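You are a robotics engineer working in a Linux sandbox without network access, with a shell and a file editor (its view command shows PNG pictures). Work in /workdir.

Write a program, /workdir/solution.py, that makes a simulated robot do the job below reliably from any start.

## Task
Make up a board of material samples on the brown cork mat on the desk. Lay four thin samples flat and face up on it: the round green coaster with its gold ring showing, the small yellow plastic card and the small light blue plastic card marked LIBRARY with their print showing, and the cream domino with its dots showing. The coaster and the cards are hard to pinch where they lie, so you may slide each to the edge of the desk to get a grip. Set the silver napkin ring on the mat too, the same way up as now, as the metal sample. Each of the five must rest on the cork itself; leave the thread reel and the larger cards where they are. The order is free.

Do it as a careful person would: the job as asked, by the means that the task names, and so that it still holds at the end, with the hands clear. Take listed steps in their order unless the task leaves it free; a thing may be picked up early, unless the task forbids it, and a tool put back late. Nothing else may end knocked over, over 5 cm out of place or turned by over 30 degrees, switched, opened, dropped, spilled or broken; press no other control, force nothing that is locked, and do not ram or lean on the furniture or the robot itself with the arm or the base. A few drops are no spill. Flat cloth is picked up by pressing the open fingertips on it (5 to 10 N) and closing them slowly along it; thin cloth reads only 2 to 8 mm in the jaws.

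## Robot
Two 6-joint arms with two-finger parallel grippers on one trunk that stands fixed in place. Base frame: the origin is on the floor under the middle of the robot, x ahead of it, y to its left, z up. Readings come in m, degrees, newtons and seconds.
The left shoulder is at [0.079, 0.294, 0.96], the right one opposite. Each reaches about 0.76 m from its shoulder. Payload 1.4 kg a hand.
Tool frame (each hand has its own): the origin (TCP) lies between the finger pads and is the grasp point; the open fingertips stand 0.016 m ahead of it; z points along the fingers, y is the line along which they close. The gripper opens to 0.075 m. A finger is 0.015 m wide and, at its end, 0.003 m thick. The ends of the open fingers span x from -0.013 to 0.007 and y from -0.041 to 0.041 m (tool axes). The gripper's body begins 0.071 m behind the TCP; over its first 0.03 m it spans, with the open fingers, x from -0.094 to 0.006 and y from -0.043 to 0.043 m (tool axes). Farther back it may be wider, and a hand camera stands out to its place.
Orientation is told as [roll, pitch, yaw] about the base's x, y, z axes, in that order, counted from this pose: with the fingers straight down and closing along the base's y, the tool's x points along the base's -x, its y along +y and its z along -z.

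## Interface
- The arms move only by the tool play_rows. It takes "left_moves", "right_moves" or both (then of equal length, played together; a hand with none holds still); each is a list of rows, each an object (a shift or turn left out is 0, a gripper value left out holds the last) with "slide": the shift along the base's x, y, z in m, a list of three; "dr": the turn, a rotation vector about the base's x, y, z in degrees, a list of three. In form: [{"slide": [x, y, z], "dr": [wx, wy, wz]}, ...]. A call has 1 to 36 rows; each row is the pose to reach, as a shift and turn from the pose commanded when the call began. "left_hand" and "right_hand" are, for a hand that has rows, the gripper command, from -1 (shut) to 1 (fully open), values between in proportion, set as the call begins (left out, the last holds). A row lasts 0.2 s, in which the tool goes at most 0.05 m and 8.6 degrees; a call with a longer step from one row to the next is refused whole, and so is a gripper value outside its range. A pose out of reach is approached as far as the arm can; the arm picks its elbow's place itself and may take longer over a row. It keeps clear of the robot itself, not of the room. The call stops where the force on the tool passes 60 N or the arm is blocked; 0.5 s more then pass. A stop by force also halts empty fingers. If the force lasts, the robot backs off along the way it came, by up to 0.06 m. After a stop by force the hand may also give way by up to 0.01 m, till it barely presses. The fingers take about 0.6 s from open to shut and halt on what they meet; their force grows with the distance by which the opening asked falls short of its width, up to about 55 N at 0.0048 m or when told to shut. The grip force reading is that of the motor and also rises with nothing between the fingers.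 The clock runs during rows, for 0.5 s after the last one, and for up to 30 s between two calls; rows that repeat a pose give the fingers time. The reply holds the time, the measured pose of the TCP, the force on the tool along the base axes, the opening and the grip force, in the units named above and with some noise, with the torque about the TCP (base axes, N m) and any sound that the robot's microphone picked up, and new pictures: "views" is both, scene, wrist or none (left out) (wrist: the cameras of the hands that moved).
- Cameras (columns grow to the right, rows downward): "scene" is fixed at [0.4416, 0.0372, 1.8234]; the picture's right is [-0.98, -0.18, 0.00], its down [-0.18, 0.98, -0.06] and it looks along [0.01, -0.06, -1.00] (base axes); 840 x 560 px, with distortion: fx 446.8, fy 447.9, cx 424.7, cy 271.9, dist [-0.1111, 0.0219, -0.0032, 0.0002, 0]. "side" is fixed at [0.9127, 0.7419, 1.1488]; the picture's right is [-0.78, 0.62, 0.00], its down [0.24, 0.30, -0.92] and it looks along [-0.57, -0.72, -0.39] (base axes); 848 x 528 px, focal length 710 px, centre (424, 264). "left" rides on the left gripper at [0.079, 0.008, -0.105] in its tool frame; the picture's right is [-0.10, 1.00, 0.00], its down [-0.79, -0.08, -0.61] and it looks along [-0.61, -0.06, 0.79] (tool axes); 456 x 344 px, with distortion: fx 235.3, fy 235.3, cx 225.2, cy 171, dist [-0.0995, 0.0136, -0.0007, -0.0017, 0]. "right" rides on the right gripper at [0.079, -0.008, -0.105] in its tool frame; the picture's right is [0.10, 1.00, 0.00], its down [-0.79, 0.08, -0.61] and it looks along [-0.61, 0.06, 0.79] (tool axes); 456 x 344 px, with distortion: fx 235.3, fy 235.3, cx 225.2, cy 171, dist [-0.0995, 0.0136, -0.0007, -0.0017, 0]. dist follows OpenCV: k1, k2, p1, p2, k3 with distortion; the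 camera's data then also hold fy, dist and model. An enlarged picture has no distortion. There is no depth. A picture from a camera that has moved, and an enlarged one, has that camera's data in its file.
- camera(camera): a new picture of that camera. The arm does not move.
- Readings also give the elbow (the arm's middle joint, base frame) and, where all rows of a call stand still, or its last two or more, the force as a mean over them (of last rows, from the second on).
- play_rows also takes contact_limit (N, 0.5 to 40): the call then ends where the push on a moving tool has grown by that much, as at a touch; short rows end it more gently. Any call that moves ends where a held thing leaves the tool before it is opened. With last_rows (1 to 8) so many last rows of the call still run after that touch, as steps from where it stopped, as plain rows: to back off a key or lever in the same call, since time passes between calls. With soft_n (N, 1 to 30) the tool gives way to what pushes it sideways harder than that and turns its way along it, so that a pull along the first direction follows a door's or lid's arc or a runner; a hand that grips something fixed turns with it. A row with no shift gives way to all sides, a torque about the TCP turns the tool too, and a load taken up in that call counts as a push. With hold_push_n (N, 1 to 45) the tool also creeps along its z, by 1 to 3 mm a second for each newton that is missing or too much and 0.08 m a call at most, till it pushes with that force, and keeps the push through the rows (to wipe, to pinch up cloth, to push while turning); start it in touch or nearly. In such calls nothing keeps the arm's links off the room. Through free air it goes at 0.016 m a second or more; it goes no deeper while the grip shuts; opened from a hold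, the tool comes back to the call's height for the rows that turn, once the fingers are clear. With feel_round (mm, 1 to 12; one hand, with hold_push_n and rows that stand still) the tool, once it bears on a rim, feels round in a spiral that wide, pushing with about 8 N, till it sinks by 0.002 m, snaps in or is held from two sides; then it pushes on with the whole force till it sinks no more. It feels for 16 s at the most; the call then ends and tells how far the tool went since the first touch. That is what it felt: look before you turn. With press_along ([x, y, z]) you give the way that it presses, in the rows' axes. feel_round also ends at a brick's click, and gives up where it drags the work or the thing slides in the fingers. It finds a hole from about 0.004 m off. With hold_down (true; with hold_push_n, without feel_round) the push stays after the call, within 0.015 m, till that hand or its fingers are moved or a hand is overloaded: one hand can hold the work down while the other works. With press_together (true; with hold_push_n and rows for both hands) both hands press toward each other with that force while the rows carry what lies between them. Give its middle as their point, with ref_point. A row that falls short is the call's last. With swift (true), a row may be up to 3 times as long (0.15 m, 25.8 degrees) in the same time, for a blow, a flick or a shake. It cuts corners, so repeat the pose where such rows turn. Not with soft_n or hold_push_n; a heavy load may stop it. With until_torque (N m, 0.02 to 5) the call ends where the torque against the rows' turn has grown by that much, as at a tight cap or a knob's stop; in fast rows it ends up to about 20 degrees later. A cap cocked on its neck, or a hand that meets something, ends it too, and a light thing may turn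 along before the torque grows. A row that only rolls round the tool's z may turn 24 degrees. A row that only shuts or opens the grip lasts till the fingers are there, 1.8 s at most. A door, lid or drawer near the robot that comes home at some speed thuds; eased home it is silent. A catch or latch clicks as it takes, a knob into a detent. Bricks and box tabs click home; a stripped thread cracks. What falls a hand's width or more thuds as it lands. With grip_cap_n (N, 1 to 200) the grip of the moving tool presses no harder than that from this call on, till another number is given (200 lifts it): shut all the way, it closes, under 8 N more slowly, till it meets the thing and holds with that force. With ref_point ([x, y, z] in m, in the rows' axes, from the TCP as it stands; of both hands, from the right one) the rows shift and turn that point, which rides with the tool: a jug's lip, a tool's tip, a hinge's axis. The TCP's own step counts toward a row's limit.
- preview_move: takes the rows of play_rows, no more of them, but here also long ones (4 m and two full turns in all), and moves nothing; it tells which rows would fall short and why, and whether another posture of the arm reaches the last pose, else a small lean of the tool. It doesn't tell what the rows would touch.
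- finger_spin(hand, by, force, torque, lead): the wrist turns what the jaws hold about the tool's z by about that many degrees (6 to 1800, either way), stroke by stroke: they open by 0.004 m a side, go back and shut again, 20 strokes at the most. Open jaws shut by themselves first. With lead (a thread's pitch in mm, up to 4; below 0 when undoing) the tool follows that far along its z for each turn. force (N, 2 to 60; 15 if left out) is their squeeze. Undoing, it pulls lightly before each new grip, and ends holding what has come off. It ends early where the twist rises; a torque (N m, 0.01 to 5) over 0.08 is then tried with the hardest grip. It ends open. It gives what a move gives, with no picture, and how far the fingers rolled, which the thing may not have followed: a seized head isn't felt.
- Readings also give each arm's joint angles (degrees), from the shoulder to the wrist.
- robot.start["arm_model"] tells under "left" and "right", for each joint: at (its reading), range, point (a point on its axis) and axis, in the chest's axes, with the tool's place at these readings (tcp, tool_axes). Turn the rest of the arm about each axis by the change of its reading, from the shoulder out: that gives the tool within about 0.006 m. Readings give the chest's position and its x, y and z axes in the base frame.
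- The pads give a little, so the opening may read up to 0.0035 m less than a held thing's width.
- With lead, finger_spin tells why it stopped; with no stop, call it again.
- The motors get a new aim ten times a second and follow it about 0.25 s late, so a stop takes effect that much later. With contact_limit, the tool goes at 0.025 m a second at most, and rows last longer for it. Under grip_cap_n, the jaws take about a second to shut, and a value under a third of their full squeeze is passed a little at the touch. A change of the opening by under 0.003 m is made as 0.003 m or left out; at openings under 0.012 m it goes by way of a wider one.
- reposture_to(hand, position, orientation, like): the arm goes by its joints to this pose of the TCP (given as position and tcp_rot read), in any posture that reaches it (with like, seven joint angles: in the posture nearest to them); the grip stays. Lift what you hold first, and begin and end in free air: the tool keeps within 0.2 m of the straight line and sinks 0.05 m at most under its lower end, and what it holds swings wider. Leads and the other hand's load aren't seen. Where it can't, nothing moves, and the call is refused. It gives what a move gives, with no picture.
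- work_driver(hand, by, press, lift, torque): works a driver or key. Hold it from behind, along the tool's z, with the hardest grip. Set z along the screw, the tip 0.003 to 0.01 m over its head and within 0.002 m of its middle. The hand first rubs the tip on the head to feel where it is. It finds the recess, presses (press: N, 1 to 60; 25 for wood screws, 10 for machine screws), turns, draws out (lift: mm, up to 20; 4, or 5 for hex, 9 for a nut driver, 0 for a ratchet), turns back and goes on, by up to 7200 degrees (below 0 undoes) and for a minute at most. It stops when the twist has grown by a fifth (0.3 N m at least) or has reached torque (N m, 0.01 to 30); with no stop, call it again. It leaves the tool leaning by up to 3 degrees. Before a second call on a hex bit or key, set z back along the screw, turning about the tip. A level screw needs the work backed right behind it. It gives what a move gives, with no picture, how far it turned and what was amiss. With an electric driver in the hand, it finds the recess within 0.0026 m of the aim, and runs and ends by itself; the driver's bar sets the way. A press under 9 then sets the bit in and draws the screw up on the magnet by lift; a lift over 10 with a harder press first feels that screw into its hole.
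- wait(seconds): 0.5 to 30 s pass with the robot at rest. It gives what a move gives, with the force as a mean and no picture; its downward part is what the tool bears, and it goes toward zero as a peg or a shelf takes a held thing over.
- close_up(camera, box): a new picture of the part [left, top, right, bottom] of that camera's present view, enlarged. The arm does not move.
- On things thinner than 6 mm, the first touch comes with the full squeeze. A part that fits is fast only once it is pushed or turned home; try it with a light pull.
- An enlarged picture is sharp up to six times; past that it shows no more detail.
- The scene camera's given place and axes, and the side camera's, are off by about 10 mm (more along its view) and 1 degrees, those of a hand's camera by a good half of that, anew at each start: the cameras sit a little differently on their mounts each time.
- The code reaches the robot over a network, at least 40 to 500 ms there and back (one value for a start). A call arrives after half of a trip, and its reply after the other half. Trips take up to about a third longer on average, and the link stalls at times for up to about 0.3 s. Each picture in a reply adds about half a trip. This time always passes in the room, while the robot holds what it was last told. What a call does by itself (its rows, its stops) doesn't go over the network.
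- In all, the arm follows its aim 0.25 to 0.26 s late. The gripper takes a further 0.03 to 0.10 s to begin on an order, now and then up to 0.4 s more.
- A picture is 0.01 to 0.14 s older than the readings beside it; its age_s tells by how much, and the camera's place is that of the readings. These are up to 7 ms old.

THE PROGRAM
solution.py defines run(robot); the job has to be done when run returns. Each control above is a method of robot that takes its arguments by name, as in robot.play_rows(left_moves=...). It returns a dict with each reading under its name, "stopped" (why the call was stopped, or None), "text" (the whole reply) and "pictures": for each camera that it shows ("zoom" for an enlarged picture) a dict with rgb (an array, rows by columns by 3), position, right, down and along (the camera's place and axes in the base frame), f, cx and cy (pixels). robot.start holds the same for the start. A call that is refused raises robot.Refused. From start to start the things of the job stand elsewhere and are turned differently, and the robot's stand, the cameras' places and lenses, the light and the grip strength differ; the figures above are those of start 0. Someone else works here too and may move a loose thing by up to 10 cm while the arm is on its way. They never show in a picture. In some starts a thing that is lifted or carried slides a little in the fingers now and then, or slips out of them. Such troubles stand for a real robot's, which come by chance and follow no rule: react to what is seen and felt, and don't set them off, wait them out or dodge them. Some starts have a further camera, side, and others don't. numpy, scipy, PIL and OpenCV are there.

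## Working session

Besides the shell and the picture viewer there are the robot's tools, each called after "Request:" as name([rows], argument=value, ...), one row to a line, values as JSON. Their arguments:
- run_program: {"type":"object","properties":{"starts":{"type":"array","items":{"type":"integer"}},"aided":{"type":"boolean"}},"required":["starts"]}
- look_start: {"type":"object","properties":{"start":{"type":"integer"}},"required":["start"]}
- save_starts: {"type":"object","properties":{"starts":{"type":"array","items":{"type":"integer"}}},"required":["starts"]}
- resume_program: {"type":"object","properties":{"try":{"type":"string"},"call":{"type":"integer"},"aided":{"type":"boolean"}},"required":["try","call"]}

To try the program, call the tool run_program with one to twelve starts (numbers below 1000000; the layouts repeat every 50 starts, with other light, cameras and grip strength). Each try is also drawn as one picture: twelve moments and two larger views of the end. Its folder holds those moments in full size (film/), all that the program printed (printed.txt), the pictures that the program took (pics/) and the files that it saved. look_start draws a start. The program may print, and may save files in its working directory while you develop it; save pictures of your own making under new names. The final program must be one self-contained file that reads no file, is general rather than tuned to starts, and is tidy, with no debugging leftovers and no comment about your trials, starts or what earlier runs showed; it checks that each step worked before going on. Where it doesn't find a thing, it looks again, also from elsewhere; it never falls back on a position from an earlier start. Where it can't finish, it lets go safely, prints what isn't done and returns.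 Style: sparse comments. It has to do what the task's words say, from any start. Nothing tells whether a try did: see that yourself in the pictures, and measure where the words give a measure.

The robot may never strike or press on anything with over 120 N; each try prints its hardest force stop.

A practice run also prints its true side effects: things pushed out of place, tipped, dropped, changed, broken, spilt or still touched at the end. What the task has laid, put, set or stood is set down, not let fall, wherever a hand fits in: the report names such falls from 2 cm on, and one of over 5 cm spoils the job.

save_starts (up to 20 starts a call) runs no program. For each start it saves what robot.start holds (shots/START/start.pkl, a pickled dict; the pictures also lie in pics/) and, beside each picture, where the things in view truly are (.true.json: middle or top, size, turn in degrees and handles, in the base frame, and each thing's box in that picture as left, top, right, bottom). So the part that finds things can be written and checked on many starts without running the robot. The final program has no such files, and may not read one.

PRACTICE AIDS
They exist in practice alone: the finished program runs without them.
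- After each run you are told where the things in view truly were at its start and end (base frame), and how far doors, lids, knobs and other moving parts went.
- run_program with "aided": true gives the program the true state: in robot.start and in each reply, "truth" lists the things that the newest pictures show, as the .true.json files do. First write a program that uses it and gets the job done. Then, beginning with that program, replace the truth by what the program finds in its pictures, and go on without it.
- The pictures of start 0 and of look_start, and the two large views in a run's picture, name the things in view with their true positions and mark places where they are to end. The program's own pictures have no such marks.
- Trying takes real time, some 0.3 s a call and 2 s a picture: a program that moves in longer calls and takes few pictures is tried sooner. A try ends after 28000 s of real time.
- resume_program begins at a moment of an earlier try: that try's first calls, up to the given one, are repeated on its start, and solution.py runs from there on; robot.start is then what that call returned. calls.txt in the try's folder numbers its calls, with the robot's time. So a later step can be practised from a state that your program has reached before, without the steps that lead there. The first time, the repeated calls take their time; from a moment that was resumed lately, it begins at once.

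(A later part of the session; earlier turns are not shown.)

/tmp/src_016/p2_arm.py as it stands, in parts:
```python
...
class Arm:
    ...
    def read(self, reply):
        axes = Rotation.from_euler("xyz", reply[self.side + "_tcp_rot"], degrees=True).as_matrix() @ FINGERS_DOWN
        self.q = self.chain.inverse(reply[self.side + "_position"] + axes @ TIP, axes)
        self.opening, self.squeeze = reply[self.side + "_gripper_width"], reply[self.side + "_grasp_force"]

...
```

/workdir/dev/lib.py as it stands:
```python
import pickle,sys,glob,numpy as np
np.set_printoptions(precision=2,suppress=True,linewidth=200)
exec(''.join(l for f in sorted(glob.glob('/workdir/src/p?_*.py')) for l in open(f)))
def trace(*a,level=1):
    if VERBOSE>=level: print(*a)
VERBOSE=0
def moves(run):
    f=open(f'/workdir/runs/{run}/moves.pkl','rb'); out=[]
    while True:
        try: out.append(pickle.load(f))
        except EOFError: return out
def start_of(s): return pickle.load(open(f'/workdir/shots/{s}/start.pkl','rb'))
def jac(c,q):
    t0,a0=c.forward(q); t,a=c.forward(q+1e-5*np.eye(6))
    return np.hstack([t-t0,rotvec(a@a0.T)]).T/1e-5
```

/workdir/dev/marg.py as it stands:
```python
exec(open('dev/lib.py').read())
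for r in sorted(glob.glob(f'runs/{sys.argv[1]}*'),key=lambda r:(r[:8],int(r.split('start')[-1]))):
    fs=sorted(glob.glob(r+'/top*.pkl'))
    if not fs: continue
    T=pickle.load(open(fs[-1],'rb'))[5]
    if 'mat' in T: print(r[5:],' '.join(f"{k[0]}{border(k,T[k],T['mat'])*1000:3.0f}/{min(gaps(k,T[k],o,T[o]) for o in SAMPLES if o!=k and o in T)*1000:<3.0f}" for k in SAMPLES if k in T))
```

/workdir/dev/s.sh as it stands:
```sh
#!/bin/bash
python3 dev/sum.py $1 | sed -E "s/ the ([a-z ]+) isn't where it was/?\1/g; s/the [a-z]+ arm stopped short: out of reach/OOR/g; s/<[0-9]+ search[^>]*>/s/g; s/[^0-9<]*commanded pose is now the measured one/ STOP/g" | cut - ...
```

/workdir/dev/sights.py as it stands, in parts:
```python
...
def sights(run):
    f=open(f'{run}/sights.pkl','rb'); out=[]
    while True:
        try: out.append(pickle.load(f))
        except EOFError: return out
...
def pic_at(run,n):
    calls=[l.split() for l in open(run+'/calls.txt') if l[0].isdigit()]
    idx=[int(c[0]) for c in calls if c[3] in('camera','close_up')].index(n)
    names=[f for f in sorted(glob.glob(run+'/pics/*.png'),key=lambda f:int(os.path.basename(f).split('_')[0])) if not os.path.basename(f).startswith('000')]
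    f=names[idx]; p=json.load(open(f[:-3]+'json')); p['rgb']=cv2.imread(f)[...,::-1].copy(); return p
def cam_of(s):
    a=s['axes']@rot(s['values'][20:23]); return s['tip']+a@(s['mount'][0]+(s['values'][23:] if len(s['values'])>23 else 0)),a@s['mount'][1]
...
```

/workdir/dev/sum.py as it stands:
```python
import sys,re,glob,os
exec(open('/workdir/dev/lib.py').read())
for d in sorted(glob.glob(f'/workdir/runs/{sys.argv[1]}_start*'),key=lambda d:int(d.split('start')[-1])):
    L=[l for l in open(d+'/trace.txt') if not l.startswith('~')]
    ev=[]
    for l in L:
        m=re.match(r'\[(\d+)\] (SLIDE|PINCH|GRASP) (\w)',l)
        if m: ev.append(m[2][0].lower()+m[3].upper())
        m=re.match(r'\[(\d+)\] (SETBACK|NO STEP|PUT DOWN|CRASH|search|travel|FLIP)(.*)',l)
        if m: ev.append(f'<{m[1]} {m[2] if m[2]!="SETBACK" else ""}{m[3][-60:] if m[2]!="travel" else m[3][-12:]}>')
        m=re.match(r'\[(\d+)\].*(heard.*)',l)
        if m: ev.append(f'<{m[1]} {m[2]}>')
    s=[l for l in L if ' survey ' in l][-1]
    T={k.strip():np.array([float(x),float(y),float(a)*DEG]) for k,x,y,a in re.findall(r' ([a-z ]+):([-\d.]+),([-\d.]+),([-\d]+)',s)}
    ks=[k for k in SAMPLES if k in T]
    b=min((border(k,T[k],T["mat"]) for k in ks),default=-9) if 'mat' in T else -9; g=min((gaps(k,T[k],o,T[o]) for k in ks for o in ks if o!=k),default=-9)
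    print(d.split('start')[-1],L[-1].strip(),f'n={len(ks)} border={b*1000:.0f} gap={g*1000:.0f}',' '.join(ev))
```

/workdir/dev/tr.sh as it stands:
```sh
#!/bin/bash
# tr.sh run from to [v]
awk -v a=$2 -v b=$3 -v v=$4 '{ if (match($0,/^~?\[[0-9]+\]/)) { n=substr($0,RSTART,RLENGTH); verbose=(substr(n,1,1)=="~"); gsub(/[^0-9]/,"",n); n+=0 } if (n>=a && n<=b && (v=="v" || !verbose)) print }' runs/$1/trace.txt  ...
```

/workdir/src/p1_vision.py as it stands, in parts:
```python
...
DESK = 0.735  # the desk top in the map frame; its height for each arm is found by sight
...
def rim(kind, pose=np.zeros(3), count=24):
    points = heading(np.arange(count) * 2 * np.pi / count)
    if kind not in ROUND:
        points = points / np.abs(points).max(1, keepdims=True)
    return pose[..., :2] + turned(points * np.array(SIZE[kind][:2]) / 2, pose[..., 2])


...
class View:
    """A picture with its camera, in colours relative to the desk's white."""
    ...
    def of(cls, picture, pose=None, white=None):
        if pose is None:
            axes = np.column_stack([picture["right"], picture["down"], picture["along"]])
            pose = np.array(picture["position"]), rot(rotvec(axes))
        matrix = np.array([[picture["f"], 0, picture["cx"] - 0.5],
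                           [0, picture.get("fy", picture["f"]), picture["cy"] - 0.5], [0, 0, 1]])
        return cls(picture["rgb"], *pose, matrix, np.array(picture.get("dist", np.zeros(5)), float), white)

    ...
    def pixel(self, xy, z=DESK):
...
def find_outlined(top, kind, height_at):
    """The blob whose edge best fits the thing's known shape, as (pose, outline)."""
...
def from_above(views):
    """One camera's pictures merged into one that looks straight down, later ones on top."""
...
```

Request:
run_program(starts=[25,26,27,28,30,31,32,35,37,38,39,70], aided=true)

```text
start 25: the program ran to its end; ended at 530 s after 276 calls; force stops 0; side effects: none; picture: runs/017_start25/film.png
truly, at the start (base frame, m): coaster middle [0.455, -0.084, 0.746], turned -26.0 degrees; cork mat middle [0.501, 0.114, 0.747], turned -176.0 degrees; expired card middle [0.527, -0.3, 0.744], turned 14.0 degrees; expired card middle [0.461, 0.267, 0.744], turned 5.0 degrees; domino middle [0.496, -0.218, 0.747], turned 43.0 degrees; napkin ring middle [0.491, 0.357, 0.757], turned -164.0 degrees; rechargeable battery middle [0.648, 0.347, 0.768], turned -85.0 degrees
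truly, at the end (base frame, m): coaster middle [0.431, 0.079, 0.753], turned -5.0 degrees; cork mat middle [0.501, 0.114, 0.747], turned -176.0 degrees; expired card middle [0.565, 0.076, 0.751], turned 10.0 degrees; expired card middle [0.569, 0.168, 0.751], turned 7.0 degrees; domino middle [0.413, 0.16, 0.754], turned 29.0 degrees; napkin ring middle [0.485, 0.16, 0.764], turned -170.0 degrees
truly, parts that move: label printer power button slides from 0 (shut) to 2 (open) mm: -0 at the start, -0 to -0 on the way, -0 at the end; label printer z key slides from 0 (shut) to 2 (open) mm: -0 at the start, -0 to -0 on the way, -0 at the end; battery tester test button slides from 0 (shut) to 2 (open) mm: -0 at the start, -0 to -0 on the way, -0 at the end; label printer x key slides from 0 (shut) to 2 (open) mm: -0 at the start, -0 to -0 on the way, -0 at the end; label printer a key slides from 0 (shut) to 2 (open) mm: -0 at the start, -0 to -0 on the way, -0 at the end; label printer clear button slides from 0 (shut) to 2 (open) mm: -0 at the start, -0 to -0 on the way, -0 at the end; label printer c key slides from 0 (shut) to 2 (open) mm: -0 at the start, -0 to -0 on the way, -0 at the end; label printer v key slides from 0 (shut) to 2 (open) mm: -0 at the start, -0 to -0 on the way, -0 at the end

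start 26: the program ran to its end; ended at 655 s after 338 calls; force stops 0; side effects: none; picture: runs/017_start26/film.png
truly, at the start (base frame, m): coaster middle [0.535, -0.236, 0.746], turned -40.0 degrees; cork mat middle [0.586, 0.054, 0.747], turned -180.0 degrees; expired card middle [0.58, -0.356, 0.744], turned -28.0 degrees; expired card middle [0.664, 0.236, 0.744], turned 158.0 degrees; domino middle [0.675, -0.101, 0.747], turned 76.0 degrees; napkin ring middle [0.603, 0.405, 0.757], turned 111.0 degrees
truly, at the end (base frame, m): coaster middle [0.528, 0.025, 0.753], turned -27.0 degrees; cork mat middle [0.587, 0.054, 0.747], turned -180.0 degrees; expired card middle [0.647, 0.007, 0.751], turned 1.0 degrees; expired card middle [0.672, 0.096, 0.751], turned 91.0 degrees; domino middle [0.507, 0.108, 0.754], turned 173.0 degrees; napkin ring middle [0.585, 0.104, 0.764], turned 84.0 degrees
truly, parts that move: label printer power button slides from 0 (shut) to 2 (open) mm: -0 at the start, -0 to -0 on the way, -0 at the end; label printer z key slides from 0 (shut) to 2 (open) mm: -0 at the start, -0 to -0 on the way, -0 at the end; label printer x key slides from 0 (shut) to 2 (open) mm: -0 at the start, -0 to -0 on the way, -0 at the end; battery tester test button slides from 0 (shut) to 2 (open) mm: -0 at the start, -0 to -0 on the way, -0 at the end; label printer clear button slides from 0 (shut) to 2 (open) mm: -0 at the start, -0 to -0 on the way, -0 at the end; label printer c key slides from 0 (shut) to 2 (open) mm: -0 at the start, -0 to -0 on the way, -0 at the end; label printer v key slides from 0 (shut) to 2 (open) mm: -0 at the start, -0 to -0 on the way, -0 at the end; label printer print button slides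 from 0 (shut) to 2 (open) mm: -0 at the start, -0 to -0 on the way, -0 at the end
Looking again: the blue card isn't where it was.

start 27: the program ran to its end; ended at 459 s after 230 calls; force stops 0; side effects: none; picture: runs/017_start27/film.png
truly, at the start (base frame, m): coaster middle [0.456, -0.179, 0.74], turned 119.0 degrees; cork mat middle [0.455, 0.092, 0.74], turned -87.0 degrees; expired card middle [0.524, -0.345, 0.737], turned -82.0 degrees; expired card middle [0.508, 0.402, 0.737], turned -44.0 degrees; domino middle [0.629, -0.086, 0.741], turned -86.0 degrees; napkin ring middle [0.535, 0.271, 0.751], turned 49.0 degrees; thread reel middle [0.597, -0.278, 0.759], turned 179.0 degrees; label printer clear button middle [0.693, -0.16, 0.769], slid to -0.0 (shut 0.0, open 0.002); label printer power button middle [0.694, -0.08, 0.769], slid to -0.0 (shut 0.0, open 0.002); label printer print button middle [0.691, -0.23, 0.769], slid to -0.0 (shut 0.0, open 0.002); label printer v key middle [0.721, -0.146, 0.769], slid to -0.0 (shut 0.0, open 0.002); label printer c key middle [0.721, -0.125, 0.769], slid to -0.0 (shut 0.0, open 0.002); label printer b key middle [0.721, -0.166, 0.769], slid to -0.0 (shut 0.0, open 0.002); label printer x key middle [0.722, -0.105, 0.769], slid to -0.0 (shut 0.0, open 0.002); label printer n key middle [0.72, -0.187, 0.769], slid to -0.0 (shut 0.0, open 0.002); label printer z key middle [0.722, -0.084, 0.769], slid to -0.0 (shut 0.0, open 0.002)
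truly, at the end (base frame, m): coaster middle [0.487, 0.029, 0.747], turned 123.0 degrees; cork mat middle [0.457, 0.094, 0.74], turned -88.0 degrees; expired card middle [0.501, 0.16, 0.744], turned -85.0 degrees; expired card middle [0.418, 0.162, 0.744], turned -80.0 degrees; domino middle [0.406, 0.003, 0.748], turned -90.0 degrees; napkin ring middle [0.409, 0.076, 0.758], turned 52.0 degrees
truly, parts that move: label printer clear button slides from 0 (shut) to 2 (open) mm: -0 at the start, -0 to -0 on the way, -0 at the end; label printer power button slides from 0 (shut) to 2 (open) mm: -0 at the start, -0 to -0 on the way, -0 at the end; label printer print button slides from 0 (shut) to 2 (open) mm: -0 at the start, -0 to -0 on the way, -0 at the end; label printer v key slides from 0 (shut) to 2 (open) mm: -0 at the start, -0 to -0 on the way, -0 at the end; label printer c key slides from 0 (shut) to 2 (open) mm: -0 at the start, -0 to -0 on the way, -0 at the end; label printer b key slides from 0 (shut) to 2 (open) mm: -0 at the start, -0 to -0 on the way, -0 at the end; label printer x key slides from 0 (shut) to 2 (open) mm: -0 at the start, -0 to -0 on the way, -0 at the end; label printer n key slides from 0 (shut) to 2 (open) mm: -0 at the start, -0 to -0 on the way, -0 at the end

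start 28: the program ran to its end; ended at 508 s after 230 calls; force stops 0; side effects: none; picture: runs/017_start28/film.png
truly, at the start (base frame, m): coaster middle [0.516, -0.164, 0.728], turned -79.0 degrees; cork mat middle [0.574, 0.074, 0.729], turned -92.0 degrees; expired card middle [0.56, -0.448, 0.726], turned 41.0 degrees; expired card middle [0.454, 0.305, 0.726], turned 100.0 degrees; domino middle [0.64, -0.167, 0.729], turned -106.0 degrees; napkin ring middle [0.543, 0.315, 0.739], turned -140.0 degrees; thread reel middle [0.644, -0.309, 0.748], turned -180.0 degrees; label printer clear button middle [0.737, -0.189, 0.758], slid to -0.0 (shut 0.0, open 0.002); label printer power button middle [0.737, -0.109, 0.758], slid to -0.0 (shut 0.0, open 0.002); label printer print button middle [0.737, -0.259, 0.758], slid to -0.0 (shut 0.0, open 0.002)
truly, at the end (base frame, m): coaster middle [0.554, 0.014, 0.735], turned -57.0 degrees; cork mat middle [0.578, 0.073, 0.729], turned -92.0 degrees; expired card middle [0.526, 0.146, 0.733], turned 85.0 degrees; expired card middle [0.626, 0.147, 0.733], turned 88.0 degrees; domino middle [0.636, -0.011, 0.736], turned -82.0 degrees; napkin ring middle [0.599, 0.082, 0.746], turned -155.0 degrees
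truly, parts that move: label printer clear button slides from 0 (shut) to 2 (open) mm: -0 at the start, -0 to -0 on the way, -0 at the end; label printer power button slides from 0 (shut) to 2 (open) mm: -0 at the start, -0 to -0 on the way, -0 at the end; label printer print button slides from 0 (shut) to 2 (open) mm: -0 at the start, -0 to -0 on the way, -0 at the end; label printer z key slides from 0 (shut) to 2 (open) mm: -0 at the start, -0 to -0 on the way, -0 at the end; label printer a key slides from 0 (shut) to 2 (open) mm: -0 at the start, -0 to -0 on the way, -0 at the end; battery tester test button slides from 0 (shut) to 2 (open) mm: -0 at the start, -0 to -0 on the way, -0 at the end; label printer x key slides from 0 (shut) to 2 (open) mm: -0 at the start, -0 to -0 on the way, -0 at the end; label printer c key slides from 0 (shut) to 2 (open) mm: -0 at the start, -0 to -0 on the way, -0 at the end

start 30: the program ran to its end; ended at 446 s after 228 calls; force stops 0; side effects: none; picture: runs/017_start30/film.png
truly, at the start (base frame, m): coaster middle [0.502, -0.102, 0.745], turned 87.0 degrees; cork mat middle [0.505, 0.167, 0.746], turned -71.0 degrees; expired card middle [0.523, -0.338, 0.743], turned 56.0 degrees; expired card middle [0.418, 0.411, 0.743], turned -179.0 degrees; domino middle [0.64, -0.108, 0.746], turned 162.0 degrees; napkin ring middle [0.523, 0.42, 0.756], turned 72.0 degrees
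truly, at the end (base frame, m): coaster middle [0.497, 0.095, 0.752], turned 120.0 degrees; cork mat middle [0.506, 0.168, 0.746], turned -71.0 degrees; expired card middle [0.512, 0.232, 0.75], turned 58.0 degrees; expired card middle [0.563, 0.145, 0.75], turned 122.0 degrees; domino middle [0.452, 0.163, 0.753], turned -143.0 degrees; napkin ring middle [0.426, 0.235, 0.763], turned 69.0 degrees
truly, parts that move: label printer power button slides from 0 (shut) to 2 (open) mm: -0 at the start, -0 to -0 on the way, -0 at the end; battery tester test button slides from 0 (shut) to 2 (open) mm: -0 at the start, -0 to -0 on the way, -0 at the end; label printer clear button slides from 0 (shut) to 2 (open) mm: -0 at the start, -0 to -0 on the way, -0 at the end; label printer z key slides from 0 (shut) to 2 (open) mm: -0 at the start, -0 to -0 on the way, -0 at the end; label printer x key slides from 0 (shut) to 2 (open) mm: -0 at the start, -0 to -0 on the way, -0 at the end; label printer c key slides from 0 (shut) to 2 (open) mm: -0 at the start, -0 to -0 on the way, -0 at the end; label printer v key slides from 0 (shut) to 2 (open) mm: -0 at the start, -0 to -0 on the way, -0 at the end; label printer a key slides from 0 (shut) to 2 (open) mm: -0 at the start, -0 to -0 on the way, -0 at the end
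Looking again: the domino wasn't caught squarely.

start 31: the program ran to its end; ended at 523 s after 281 calls; force stops 0; side effects: none; picture: runs/017_start31/film.png
truly, at the start (base frame, m): coaster middle [0.462, -0.288, 0.745], turned -123.0 degrees; cork mat middle [0.528, 0.031, 0.745], turned 101.0 degrees; expired card middle [0.503, -0.478, 0.742], turned -170.0 degrees; expired card middle [0.574, 0.298, 0.742], turned -31.0 degrees; domino middle [0.616, -0.272, 0.746], turned 18.0 degrees; napkin ring middle [0.477, 0.237, 0.756], turned 69.0 degrees; thread reel middle [0.599, -0.374, 0.764], turned 175.0 degrees; recipe card middle [0.679, -0.492, 0.742], turned -92.0 degrees; lesson bill middle [0.672, -0.682, 0.742], turned -101.0 degrees
truly, at the end (base frame, m): coaster middle [0.509, -0.04, 0.752], turned -120.0 degrees; cork mat middle [0.53, 0.032, 0.745], turned 101.0 degrees; expired card middle [0.475, 0.078, 0.749], turned -86.0 degrees; expired card middle [0.556, 0.107, 0.749], turned -74.0 degrees; domino middle [0.6, -0.053, 0.753], turned 16.0 degrees; napkin ring middle [0.581, 0.024, 0.763], turned 50.0 degrees; thread reel middle [0.599, -0.374, 0.764], turned 175.0 degrees
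truly, parts that move: battery tester test button slides from 0 (shut) to 2 (open) mm: -0 at the start, -0 to -0 on the way, -0 at the end; label printer power button slides from 0 (shut) to 2 (open) mm: -0 at the start, -0 to -0 on the way, -0 at the end; label printer z key slides from 0 (shut) to 2 (open) mm: -0 at the start, -0 to -0 on the way, -0 at the end; label printer clear button slides from 0 (shut) to 2 (open) mm: -0 at the start, -0 to -0 on the way, -0 at the end; label printer x key slides from 0 (shut) to 2 (open) mm: -0 at the start, -0 to -0 on the way, -0 at the end; label printer c key slides from 0 (shut) to 2 (open) mm: -0 at the start, -0 to -0 on the way, -0 at the end; label printer a key slides from 0 (shut) to 2 (open) mm: -0 at the start, -0 to -0 on the way, -0 at the end; label printer v key slides from 0 (shut) to 2 (open) mm: -0 at the start, -0 to -0 on the way, -0 at the end
Looking again: the coaster isn't where it was.

start 32: the program ran to its end; ended at 500 s after 275 calls; force stops 0; side effects: none; picture: runs/017_start32/film.png
truly, at the start (base frame, m): coaster middle [0.452, -0.047, 0.746], turned 121.0 degrees; cork mat middle [0.487, 0.143, 0.746], turned 2.0 degrees; expired card middle [0.554, -0.363, 0.743], turned -108.0 degrees; expired card middle [0.51, 0.386, 0.743], turned 76.0 degrees; domino middle [0.549, -0.243, 0.747], turned -60.0 degrees; napkin ring middle [0.594, 0.375, 0.757], turned 96.0 degrees; thread reel middle [0.628, -0.268, 0.765], turned -177.0 degrees
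truly, at the end (base frame, m): coaster middle [0.442, 0.111, 0.753], turned 160.0 degrees; cork mat middle [0.487, 0.143, 0.746], turned 2.0 degrees; expired card middle [0.543, 0.11, 0.75], turned -98.0 degrees; expired card middle [0.557, 0.201, 0.75], turned 11.0 degrees; domino middle [0.413, 0.181, 0.754], turned 44.0 degrees; napkin ring middle [0.47, 0.196, 0.764], turned 90.0 degrees
truly, parts that move: battery tester test button slides from 0 (shut) to 2 (open) mm: -0 at the start, -0 to -0 on the way, -0 at the end; laminator power switch turns from 0 (shut) to 20 (open) degrees: -0 at the start, -0 to -0 on the way, -0 at the end; label printer power button slides from 0 (shut) to 2 (open) mm: -0 at the start, -0 to -0 on the way, -0 at the end; label printer z key slides from 0 (shut) to 2 (open) mm: -0 at the start, -0 to -0 on the way, -0 at the end; label printer clear button slides from 0 (shut) to 2 (open) mm: -0 at the start, -0 to -0 on the way, -0 at the end; label printer x key slides from 0 (shut) to 2 (open) mm: -0 at the start, -0 to -0 on the way, -0 at the end; label printer c key slides from 0 (shut) to 2 (open) mm: -0 at the start, -0 to -0 on the way, -0 at the end; label printer a key slides from 0 (shut) to 2 (open) mm: -0 at the start, -0 to -0 on the way, -0 at the end
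Looking again: the coaster isn't where it was.

start 35: the program ran to its end; ended at 446 s after 261 calls; force stops 0; side effects: none; picture: runs/017_start35/film.png
truly, at the start (base frame, m): coaster middle [0.546, -0.154, 0.743], turned 83.0 degrees; cork mat middle [0.612, 0.08, 0.744], turned 85.0 degrees; expired card middle [0.537, -0.368, 0.741], turned 157.0 degrees; expired card middle [0.565, 0.28, 0.741], turned 69.0 degrees; domino middle [0.687, -0.22, 0.744], turned -174.0 degrees; napkin ring middle [0.629, 0.387, 0.754], turned -143.0 degrees
truly, at the end (base frame, m): coaster middle [0.638, 0.012, 0.75], turned 129.0 degrees; cork mat middle [0.612, 0.08, 0.744], turned 85.0 degrees; expired card middle [0.583, 0.15, 0.748], turned 174.0 degrees; expired card middle [0.561, 0.059, 0.748], turned 72.0 degrees; domino middle [0.55, -0.018, 0.751], turned 173.0 degrees; napkin ring middle [0.655, 0.172, 0.761], turned -172.0 degrees
truly, parts that move: label printer power button slides from 0 (shut) to 2 (open) mm: -0 at the start, -0 to -0 on the way, -0 at the end; label printer z key slides from 0 (shut) to 2 (open) mm: -0 at the start, -0 to -0 on the way, -0 at the end; battery tester test button slides from 0 (shut) to 2 (open) mm: -0 at the start, -0 to -0 on the way, -0 at the end; label printer clear button slides from 0 (shut) to 2 (open) mm: -0 at the start, -0 to -0 on the way, -0 at the end; label printer x key slides from 0 (shut) to 2 (open) mm: -0 at the start, -0 to -0 on the way, -0 at the end; label printer c key slides from 0 (shut) to 2 (open) mm: -0 at the start, -0 to -0 on the way, -0 at the end; label printer a key slides from 0 (shut) to 2 (open) mm: -0 at the start, -0 to -0 on the way,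 -0 at the end; label printer v key slides from 0 (shut) to 2 (open) mm: -0 at the start, -0 to -0 on the way, -0 at the end

start 37: the program ran to its end; ended at 422 s after 225 calls; force stops 0; side effects: none; picture: runs/017_start37/film.png
truly, at the start (base frame, m): coaster middle [0.497, -0.223, 0.738], turned -61.0 degrees; cork mat middle [0.545, 0.065, 0.738], turned 179.0 degrees; expired card middle [0.524, -0.362, 0.735], turned 7.0 degrees; expired card middle [0.461, 0.25, 0.735], turned 175.0 degrees; domino middle [0.523, -0.1, 0.739], turned 100.0 degrees; napkin ring middle [0.585, 0.31, 0.749], turned 77.0 degrees; thread reel middle [0.62, -0.334, 0.757], turned 179.0 degrees; recipe card middle [0.707, -0.446, 0.735], turned -88.0 degrees; lesson bill middle [0.713, -0.636, 0.735], turned -97.0 degrees
truly, at the end (base frame, m): coaster middle [0.477, 0.097, 0.745], turned -27.0 degrees; cork mat middle [0.547, 0.068, 0.738], turned 179.0 degrees; expired card middle [0.61, 0.023, 0.742], turned 0.0 degrees; expired card middle [0.598, 0.106, 0.742], turned 177.0 degrees; domino middle [0.53, 0.018, 0.746], turned 90.0 degrees; napkin ring middle [0.456, 0.012, 0.756], turned 77.0 degrees
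truly, parts that move: label printer power button slides from 0 (shut) to 2 (open) mm: -0 at the start, -0 to -0 on the way, -0 at the end; label printer z key slides from 0 (shut) to 2 (open) mm: -0 at the start, -0 to -0 on the way, -0 at the end; label printer a key slides from 0 (shut) to 2 (open) mm: -0 at the start, -0 to -0 on the way, -0 at the end; label printer x key slides from 0 (shut) to 2 (open) mm: -0 at the start, -0 to -0 on the way, -0 at the end; label printer clear button slides from 0 (shut) to 2 (open) mm: -0 at the start, -0 to -0 on the way, -0 at the end; battery tester test button slides from 0 (shut) to 2 (open) mm: -0 at the start, -0 to -0 on the way, -0 at the end; label printer c key slides from 0 (shut) to 2 (open) mm: -0 at the start, -0 to -0 on the way, -0 at the end; label printer v key slides from 0 (shut) to 2 (open) mm: -0 at the start, -0 to -0 on the way, -0 at the end

start 38: the program ran to its end; ended at 502 s after 238 calls; force stops 0; side effects: none; picture: runs/017_start38/film.png
truly, at the start (base frame, m): coaster middle [0.56, -0.205, 0.747], turned 92.0 degrees; cork mat middle [0.602, 0.057, 0.748], turned 92.0 degrees; expired card middle [0.547, -0.416, 0.745], turned -28.0 degrees; expired card middle [0.479, 0.243, 0.745], turned -176.0 degrees; domino middle [0.656, -0.165, 0.748], turned -63.0 degrees; napkin ring middle [0.597, 0.376, 0.758], turned -30.0 degrees; rechargeable battery middle [0.743, 0.288, 0.769], turned -92.0 degrees; thread reel middle [0.652, -0.299, 0.767], turned 178.0 degrees; rechargeable battery middle [0.745, 0.338, 0.769], turned -92.0 degrees
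truly, at the end (base frame, m): coaster middle [0.638, -0.007, 0.754], turned 129.0 degrees; cork mat middle [0.602, 0.056, 0.748], turned 92.0 degrees; expired card middle [0.566, 0.14, 0.752], turned 9.0 degrees; expired card middle [0.565, 0.068, 0.752], turned -174.0 degrees; domino middle [0.558, -0.022, 0.755], turned -75.0 degrees; napkin ring middle [0.635, 0.143, 0.765], turned -39.0 degrees
truly, parts that move: label printer power button slides from 0 (shut) to 2 (open) mm: -0 at the start, -0 to -0 on the way, -0 at the end; label printer z key slides from 0 (shut) to 2 (open) mm: -0 at the start, -0 to -0 on the way, -0 at the end; label printer clear button slides from 0 (shut) to 2 (open) mm: -0 at the start, -0 to -0 on the way, -0 at the end; label printer x key slides from 0 (shut) to 2 (open) mm: -0 at the start, -0 to -0 on the way, -0 at the end; label printer c key slides from 0 (shut) to 2 (open) mm: -0 at the start, -0 to -0 on the way, -0 at the end; label printer a key slides from 0 (shut) to 2 (open) mm: -0 at the start, -0 to -0 on the way, -0 at the end; label printer s key slides from 0 (shut) to 2 (open) mm: -0 at the start, -0 to -0 on the way, -0 at the end; battery tester test button slides from 0 (shut) to 2 (open) mm: -0 at the start, -0 to -0 on the way, -0 at the end

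start 39: the program ran to its end; ended at 453 s after 223 calls; force stops 0; side effects: none; picture: runs/017_start39/film.png
truly, at the start (base frame, m): coaster middle [0.522, -0.181, 0.733], turned 106.0 degrees; cork mat middle [0.559, 0.021, 0.733], turned 173.0 degrees; expired card middle [0.581, -0.292, 0.73], turned -178.0 degrees; expired card middle [0.563, 0.354, 0.73], turned -134.0 degrees; domino middle [0.717, -0.165, 0.734], turned 82.0 degrees; napkin ring middle [0.598, 0.236, 0.744], turned -125.0 degrees
truly, at the end (base frame, m): coaster middle [0.509, -0.004, 0.74], turned 110.0 degrees; cork mat middle [0.558, 0.021, 0.733], turned 174.0 degrees; expired card middle [0.645, 0.046, 0.737], turned -100.0 degrees; expired card middle [0.626, -0.041, 0.737], turned 174.0 degrees; domino middle [0.505, 0.081, 0.741], turned 173.0 degrees; napkin ring middle [0.577, 0.065, 0.751], turned -141.0 degrees
truly, parts that move: label printer power button slides from 0 (shut) to 2 (open) mm: -0 at the start, -0 to -0 on the way, -0 at the end; label printer clear button slides from 0 (shut) to 2 (open) mm: -0 at the start, -0 to -0 on the way, -0 at the end; label printer z key slides from 0 (shut) to 2 (open) mm: -0 at the start, -0 to -0 on the way, -0 at the end; label printer x key slides from 0 (shut) to 2 (open) mm: -0 at the start, -0 to -0 on the way, -0 at the end; label printer c key slides from 0 (shut) to 2 (open) mm: -0 at the start, -0 to -0 on the way, -0 at the end; label printer v key slides from 0 (shut) to 2 (open) mm: -0 at the start, -0 to -0 on the way, -0 at the end; label printer print button slides from 0 (shut) to 2 (open) mm: -0 at the start, -0 to -0 on the way, -0 at the end; label printer b key slides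 from 0 (shut) to 2 (open) mm: -0 at the start, -0 to -0 on the way, -0 at the end
Looking again: the coaster isn't where it was.

start 70: the program ran to its end; ended at 561 s after 237 calls; force stops 0; side effects: none; picture: runs/017_start70/film.png
truly, at the start (base frame, m): coaster middle [0.549, -0.171, 0.739], turned 153.0 degrees; cork mat middle [0.542, 0.095, 0.739], turned 75.0 degrees; expired card middle [0.471, -0.319, 0.736], turned 173.0 degrees; expired card middle [0.469, 0.42, 0.736], turned -151.0 degrees; domino middle [0.674, -0.194, 0.74], turned -140.0 degrees; napkin ring middle [0.632, 0.398, 0.75], turned -118.0 degrees
truly, at the end (base frame, m): coaster middle [0.513, 0.042, 0.746], turned 178.0 degrees; cork mat middle [0.543, 0.095, 0.739], turned 75.0 degrees; expired card middle [0.518, 0.173, 0.743], turned -124.0 degrees; expired card middle [0.573, 0.101, 0.743], turned 160.0 degrees; domino middle [0.576, -0.007, 0.747], turned -120.0 degrees; napkin ring middle [0.612, 0.164, 0.757], turned -124.0 degrees
truly, parts that move: label printer power button slides from 0 (shut) to 2 (open) mm: -0 at the start, -0 to -0 on the way, -0 at the end; label printer z key slides from 0 (shut) to 2 (open) mm: -0 at the start, -0 to -0 on the way, -0 at the end; label printer x key slides from 0 (shut) to 2 (open) mm: -0 at the start, -0 to -0 on the way, -0 at the end; label printer a key slides from 0 (shut) to 2 (open) mm: -0 at the start, -0 to -0 on the way, -0 at the end; label printer clear button slides from 0 (shut) to 2 (open) mm: -0 at the start, -0 to -0 on the way, -0 at the end; label printer c key slides from 0 (shut) to 2 (open) mm: -0 at the start, -0 to -0 on the way, -0 at the end; label printer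 v key slides from 0 (shut) to 2 (open) mm: -0 at the start, -0 to -0 on the way, -0 at the end; label printer b key slides from 0 (shut) to 2 (open) mm: -0 at the start, -0 to -0 on the way, -0 at the end
```

```bash
cd /workdir; dev/s.sh 017; python3 dev/marg.py 017; python3 dev/rel.py 017; for s in 25 26 27 28 30 31 32 35 37 38 39 70; do echo -n "$s: "; grep -h "PINCH" runs/017_start$s/trace.txt | sed -E 's/.*PINCH ([a-z]).* depth ([0-9.]+) bite ([0-9.]+) ([0-9.]+) ([-0-9.]+).*/\1 d\2 b\3 p\4 s\5/' | tr '\n' '|'; echo; done
```

```text
25 [276] cpu 44.21 n=5 border=10 gap=18 sC pC sY sY pY sB sB pB gD gR
26 [338] cpu 61.17 n=5 border=10 gap=19 sC pC sY s <138 NO STEP yellow card right> sB <140 ?blue card> s s s s s s s s s s s sB s pB s s s s s s s s s s s pY gD gR
27 [230] cpu 37.92 n=5 border=15 gap=19 sC pC sY pY sB sB pB gD gR
28 [230] cpu 38.53 n=5 border=10 gap=2 sC pC sY pY sB sB pB gD gR
30 [228] cpu 38.51 n=5 border=11 gap=8 sC pC sY pY sB pB gD <181  the domino wasn't caught squarely> gD gR
31 [281] cpu 48.18 n=5 border=13 gap=17 sC <66 ?coaster> sC sC pC sY pY sB pB gD gR
32 [275] cpu 46.65 n=5 border=7 gap=10 sC pC <88 ?coaster> pC sY pY sB sB pB gD gR
35 [261] cpu 42.79 n=5 border=10 gap=5 sC pC sY pY sB sB pB gD gR
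37 [225] cpu 37.89 n=5 border=11 gap=19 sC pC sY pY sB pB gD gR
38 [238] cpu 42.1 n=5 border=13 gap=4 sC pC sY sY pY sB pB gD gR
39 [223] cpu 38.99 n=5 border=12 gap=18 sC <51 ?coaster> sC pC sY pY sB pB sD gD gR
70 [237] cpu 36.18 n=5 border=10 gap=2 sC pC sY pY sB pB gD gR sY
017_start25 c 11/20  y 22/34  b 14/19  d 19/20  r 25/19 
017_start26 c 18/21  y 20/19  b 10/19  d 24/21  r 24/25 
017_start27 c 15/21  y 19/25  b 14/20  d 17/22  r 24/20 
017_start28 c 21/11  y 10/30  b 12/2   d 18/19  r 53/2  
017_start30 c 15/7   y 19/16  b 12/7   d 15/21  r 17/25 
017_start31 c 13/17  y 18/24  b 16/22  d 18/17  r 23/22 
017_start32 c 16/12  y 13/11  b  8/11  d 29/9   r 20/9  
017_start35 c 15/14  y 17/5   b 10/14  d 14/19  r 12/5  
017_start37 c 11/19  y 23/26  b 27/26  d 20/20  r 13/19 
017_start38 c 14/11  y 12/4   b 14/11  d 28/21  r 23/4  
017_start39 c 17/24  y 17/18  b 13/18  d 29/24  r 28/20 
017_start70 c 23/1   y 11/11  b 23/1   d 13/19  r 22/23 
25 c-8+4(-5 h20 r1) y+2-0(+2 h20 r5) b+0+1(-1 h21 r-2) d+0-6 r+1-1
26 c-4-2(-5 h20 r1) b-4+6(+1 h21 r-3) y+3-3(+1 h21 r2) d+1+1 r-2-0
27 c-2+1(-3 h19 r-2) y-4+3(+1 h21 r-2) b-6-7(-2 h21 r8) d+1-6 r-2+7
28 c+7+3(+7 h20 r3) y+4+3(+2 h23 r-7) b-3+4(-1 h21 r3) d+1-3 r-5+2
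30 c+3+2(-4 h23 r2) y+2+11(+1 h21 r-5) b-3-2(-3 h21 r-2) d+2+1 r-2-1
31 c-7-1(-3 h19 r-1) y-5-1(-2 h19 r-3) b-3+3(-2 h19 r-2) d-2+6 r-3+2
32 c+0+0(+3 h20 r4) y+1+1(-0 h21 r-3) b-1+0(-1 h22 r-2) d+6-5 r-3-3
35 c+2-2(+1 h20 r2) y-4-0(+1 h22 r2) b-6-0(-2 h21 r-2) d+0-0 r-6-2
37 c+1-2(-3 h20 r3) y-8-1(-3 h23 r1) b-8+2(-3 h22 r5) d+6+2 r-2+1
38 c+2+3(+3 h21 r2) y-1+1(+3 h21 r7) b-0+1(+0 h21 r5) d+10-6 r-9-8
39 c+1-2(-4 h20 r3) y-6-0(-2 h22 r-3) b+2-0(+1 h22 r-4) d-1+0 r-1-6
70 c+4+3(+9 h19 r-3) y+7-1(+5 h21 r4) b-0-9(-1 h21 r8) d-5-1 r+2-0
25: c d0.0196 b0.0234 p20.0 s0.5498|y d0.0202 b0.0204 p10.0 s0.5356|b d0.0179 b0.0264 p10.0 s0.7693|
26: c d0.0183 b0.0241 p10.0 s0.7722|b d0.018 b0.0283 p20.0 s0.5283|y d0.0197 b0.0271 p15.0 s0.6833|
27: c d0.0166 b0.0232 p40.0 s0.3956|y d0.0124 b0.0245 p10.0 s0.4688|b d0.0201 b0.0252 p10.0 s0.7106|
28: c d0.0203 b0.0228 p10.0 s0.6428|y d0.017 b0.0278 p10.0 s0.7774|b d0.0133 b0.0241 p10.0 s0.4616|
30: c d0.0195 b0.0235 p10.0 s0.679|y d0.0187 b0.0234 p10.0 s0.6768|b d0.0167 b0.0252 p10.0 s0.6848|
31: c d0.0181 b0.0244 p10.0 s0.8329|y d0.017 b0.0228 p10.0 s0.787|b d0.0164 b0.0236 p10.0 s0.7538|
32: c d0.0194 b0.0236 p10.0 s0.6824|c d0.0194 b0.0236 p10.0 s0.6815|y d0.0137 b0.0275 p10.0 s0.8195|b d0.016 b0.0232 p40.0 s0.1397|
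35: c d0.0195 b0.0231 p10.0 s0.7879|y d0.02 b0.0264 p10.0 s0.6598|b d0.0133 b0.0254 p10.0 s0.6231|
37: c d0.0175 b0.0252 p15.0 s0.6873|y d0.0146 b0.0298 p10.0 s0.8034|b d0.02 b0.0255 p15.0 s0.5201|
38: c d0.0197 b0.0233 p10.0 s0.6688|y d0.0205 b0.026 p10.0 s0.7631|b d0.0184 b0.0239 p10.0 s0.6189|
39: c d0.0175 b0.025 p15.0 s0.7753|y d0.0155 b0.0305 p10.0 s0.7267|b d0.0195 b0.0242 p15.0 s0.5206|
70: c d0.0214 b0.0213 p10.0 s0.6454|y d0.0211 b0.0185 p10.0 s0.4604|b d0.0108 b0.0341 p10.0 s0.7557|
```

```bash
cd /workdir && dev/tr.sh 017_start26 95 200 | grep -v "TRUE\|follow\|sight\|reached" | cut -c1-200 | head -90
```

```text
[95] lowered [-0.4846 0.0883 -0.7347]
[104] survey [0.9998 0.0213] 0.4731 mat:0.585,0.056,179 yellow card:0.572,-0.354,151 blue card:0.664,0.237,157 domino:0.671,-0.100,-107 ring:0.606,0.406,0 reel:0.698,-0.245,0 coaster:0.526,0.028,90
[104] SLIDE yellow card right [ 0.5722 -0.3542 0.5025 -0.4758] [61.29 50. 0. ] 0.7174 0.0491
[106] there? yellow card [-0.0413 0.0892]
[109] pressed [ 0.56 -0.89 1.17]
[110] there? yellow card [-0.7436 0.1859]
[112] slid [1.32 1.04 1.27] now [37.78 63.63] 0.1626 slip 2.38
[114] slid [ 1.98 -0.77 1.35] now [5.15 4.59] 0.1553 slip 2.37
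[116] slid [2.93 1.69 1.1 ] now [2.37 2. ] 0.0288 slip 3.19
[118] slid [ 0.34 -0.18 1.06] now [-0.71 -2.7 ] 0.1367 slip 4.89
[127] survey [0.9998 0.0213] 0.4731 mat:0.585,0.056,179 blue card:0.664,0.237,157 domino:0.671,-0.100,-105 ring:0.606,0.406,0 reel:0.698,-0.245,0 coaster:0.526,0.028,0
[135] survey [0.9998 0.0213] 0.4731 mat:0.585,0.056,179 blue card:0.664,0.237,157 domino:0.671,-0.100,-107 ring:0.606,0.406,0 reel:0.698,-0.245,0 coaster:0.526,0.028,90
[137] search []
[138] NO STEP yellow card right
[138] SLIDE blue card left [0.6644 0.2373 0.4875 0.2185] [10.19 45. 0. ] 0.6368 0.057
[140] there? blue card None
[140] SETBACK the blue card isn't where it was
[147] survey [0.9998 0.0213] 0.4731 mat:0.585,0.056,179 blue card:0.657,0.303,157 domino:0.671,-0.100,-107 ring:0.606,0.406,0 reel:0.698,-0.245,0 coaster:0.526,0.028,0
[155] survey [0.9998 0.0213] 0.4731 mat:0.585,0.056,179 blue card:0.657,0.303,157 domino:0.671,-0.100,-107 ring:0.606,0.406,0 reel:0.698,-0.245,0 coaster:0.526,0.028,90
[157] search ['yellow card']
[159] search ['yellow card']
[161] search ['yellow card']
[163] search ['yellow card']
[165] search ['yellow card']
[167] search ['yellow card']
[170] search ['yellow card']
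[172] search ['yellow card']
[174] search ['yellow card']
[176] search ['yellow card']
[178] search []
[179] SLIDE blue card left [0.6568 0.3033 0.4874 0.2247] [24.89 45. 0. ] 0.7081 0.0571
[181] there? blue card [-0.0659 0.3317]
[184] pressed [-0.15 -1.4 -0.67]
[185] there? blue card [0.15 1.6 ]
[187] slid [-1.11 -0.44 -0.64] now [107.36 50.15] -3.51 slip 2.91
[189] slid [-1.34 0.71 -0.82] now [43.59 21.16] -5.42 slip 2.58
[191] slid [-0.85 -1.3 -0.66] now [8.6 2.12] -4.97 slip 3.67
[193] slid [-0.5366 -0.7788 -0.407 ] now [1.02 0.8 ] -5.9 slip 4.26
```

```bash
cd /workdir && ls runs/017_start26 | tr '\n' ' '; dev/tr.sh 017_start26 135 139 v| cut -c1-200; dev/tr.sh 017_start26 255 300 | grep -v "TRUE\|follow\|reached" | cut -c1-200 | head -30; python3 -c "
import cv2
im=cv2.imread('runs/017_start26/map127.jpg'); cv2.imwrite('view/m.png',im[100:,600:])"
```

```text
calls.txt film film.png map008.jpg map034.jpg map061.jpg map080.jpg map104.jpg map127.jpg map135.jpg map147.jpg map155.jpg map202.jpg map210.jpg map237.jpg map245.jpg map293.jpg map316.jpg map338.jpg moves.pkl pics printed.txt sights.pkl solution.py top008.pkl top034.pkl top061.pkl top080.pkl top104.pkl top127.pkl top135.pkl top147.pkl top155.pkl top202.pkl top210.pkl top237.pkl top245.pkl top293.pkl top316.pkl top338.pkl trace.txt [135] survey [0.9998 0.0213] 0.4731 mat:0.585,0.056,179 blue card:0.664,0.237,157 domino:0.671,-0.100,-107 ring:0.606,0.406,0 reel:0.698,-0.245,0 coaster:0.526,0.028,90
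~[135] travel left [-37.23 -30.62 23.38 83.96 4.15 67.48] arch 0.0 0
~[136] play left 256.5 [0.5156 0.0271 0.8615] w 0.0 37.0 F [-8.7, 7.2, -1.0]
[137] sight left [('mat', 80, 1.0), ('coaster', 79, 1.0)] [ 2.58 -0.72 0.83] [ 0.4684 0.6006 -0.0504]
[137] search []
~[137] travel left [ 49.39 -91.1 99.28 71.86 -0.76 4.32] arch 0.0 0
~[138] play left 264.2 [0.235 0.5064 0.92 ] w 0.075 0.0 F [3.5, 2.9, 0.6]
[138] NO STEP yellow card right
[138] SLIDE blue card left [0.6644 0.2373 0.4875 0.2185] [10.19 45. 0. ] 0.6368 0.057
~[138] travel left [ -9.89 -31.72 51.56 25.65 14.31 -15.01] arch 0.0 0
[139] TRUE expired card (0.655, 0.302, 0.744) 158.0 0
~[139] play left 274.6 [0.6801 0.2249 0.7899] w 0.0571 0.2 F [-3.4, 1.2, 1.2]
[255] sight left [('mat', 47, 1.0), ('blue card', 24, 1.0)] [-2.11 1.58 -0.14] [-0.2391 0.0147 0.0049]
[255] search ['yellow card']
[257] sight left [('mat', 91, 1.0), ('coaster', 15, 0.73), ('blue card', 23, 1.0)] [ 0.77 1.22 -3.58] [-0.5339 -0.0476 -0.0492]
[257] search ['yellow card']
[260] sight right [('mat', 128, 1.0), ('coaster', 73, 0.97), ('blue card', 26, 1.0)] [1.03 1.09 1.45] [-0.5065 0.492 0.1315]
[260] search ['yellow card']
[262] sight right [('mat', 79, 1.0), ('coaster', 45, 1.0), ('blue card', 21, 1.0)] [-0.6 2.13 -0.65] [-0.5508 -0.099 0.2274]
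[262] search ['yellow card']
[264] sight right [('mat', 98, 0.98), ('coaster', 55, 0.91)] [ 0.17 -1.41 2.85] [ 0.0332 -0.1403 0.0652]
[264] search ['yellow card']
[266] sight right [('mat', 43, 0.98)] [-0.2172 -0.1297 0.0917] [-0.0152 0.0719 0.0128]
[266] search ['yellow card']
[268] sight: nothing
[268] search []
[269] PINCH yellow card right depth 0.0197 bite 0.0271 15.0 0.6833 [-42.89 -23. 106.88 -61.73 45.75 77.27]
[271] sight right [('yellow card', 71, 0.99)] [ 0.1325 0.071 -0.8367] [ 0.2158 -0.3092 -0.374 ]
[271] there? yellow card [-0.0444 0.091 ]
[275] pinched 0.0 49.9 [-0.07 -0.28 1.29]
[279] there? mat [-0.0548 0.0404]
[280] sight right [('mat', 79, 0.94), ('coaster', 32, 1.0), ('blue card', 37, 0.89)] [2.29 0.66 0.19] [-0.2947 0.3632 -0.0973]
[280] SET yellow card [0.64 0.01 3.14] 54.0 [ 19.25 -28.33 71.5 -11.35 12.46 85.99]
[284] lowered [0.6124 0.3715 0.4508]
[293] survey [0.9998 0.0213] 0.4731 mat:0.585,0.056,179 domino:0.671,-0.100,-107 ring:0.606,0.406,0 reel:0.698,-0.245,0 coaster:0.526,0.028,90 blue card:0.670,0.097,90 yellow card:0.644,0.009,180
[293] GRASP domino right 0.048 44.0 -3.03 [ 21.63 -9.49 18.78 42.78 -23.09 29.91]
[295] sight right [('mat', 76, 1.0), ('yellow card', 48, 1.0), ('blue card', 15, 0.93)] [ 0.02 1.12 -0.86] [ 0.1017 -0.0644 0.2478]
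[295] there? domino [ 0.49 -1.1 ]
[297] lowered [-2.84 -0.7 -0.27]
[298] grasped 0.047 53.2 [-0.0799 0.4988 -0.2305]
```

View /workdir/view/m.png

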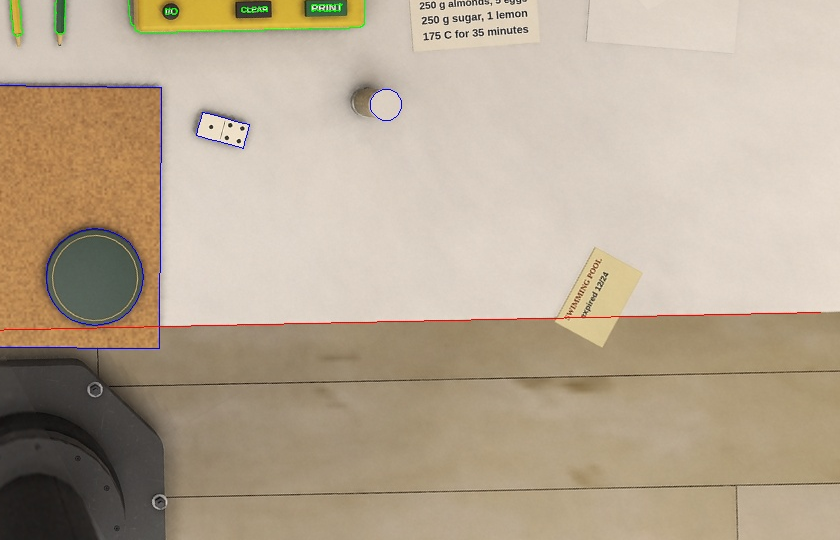

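```bash
cd /workdir && cat > dev/x_f.py <<'E'
exec(open('dev/sights.py').read())
run='runs/017_start26'
s=[s for s in sights(run) if s['n']==137][0]
v=View.of(pic_at(run,137),cam_of(s)); top=from_above([v])
pose,o=find_outlined(top,'yellow card',lambda xy:DESK); print(pose,o.count)
im=top.rgb[...,::-1].copy()
cv2.polylines(im,[top.pixel(rim('yellow card',pose,96),DESK).round().astype(np.int32)],True,(0,255,0),1)
u,w=top.pixel(pose[:2]).astype(int)
cv2.imwrite('view/f.png',im[max(w-200,0):w+200,max(u-250,0):u+250])
E
python3 dev/x_f.py
```

```text
[ 0.86 -0.25  3.15] 52
```

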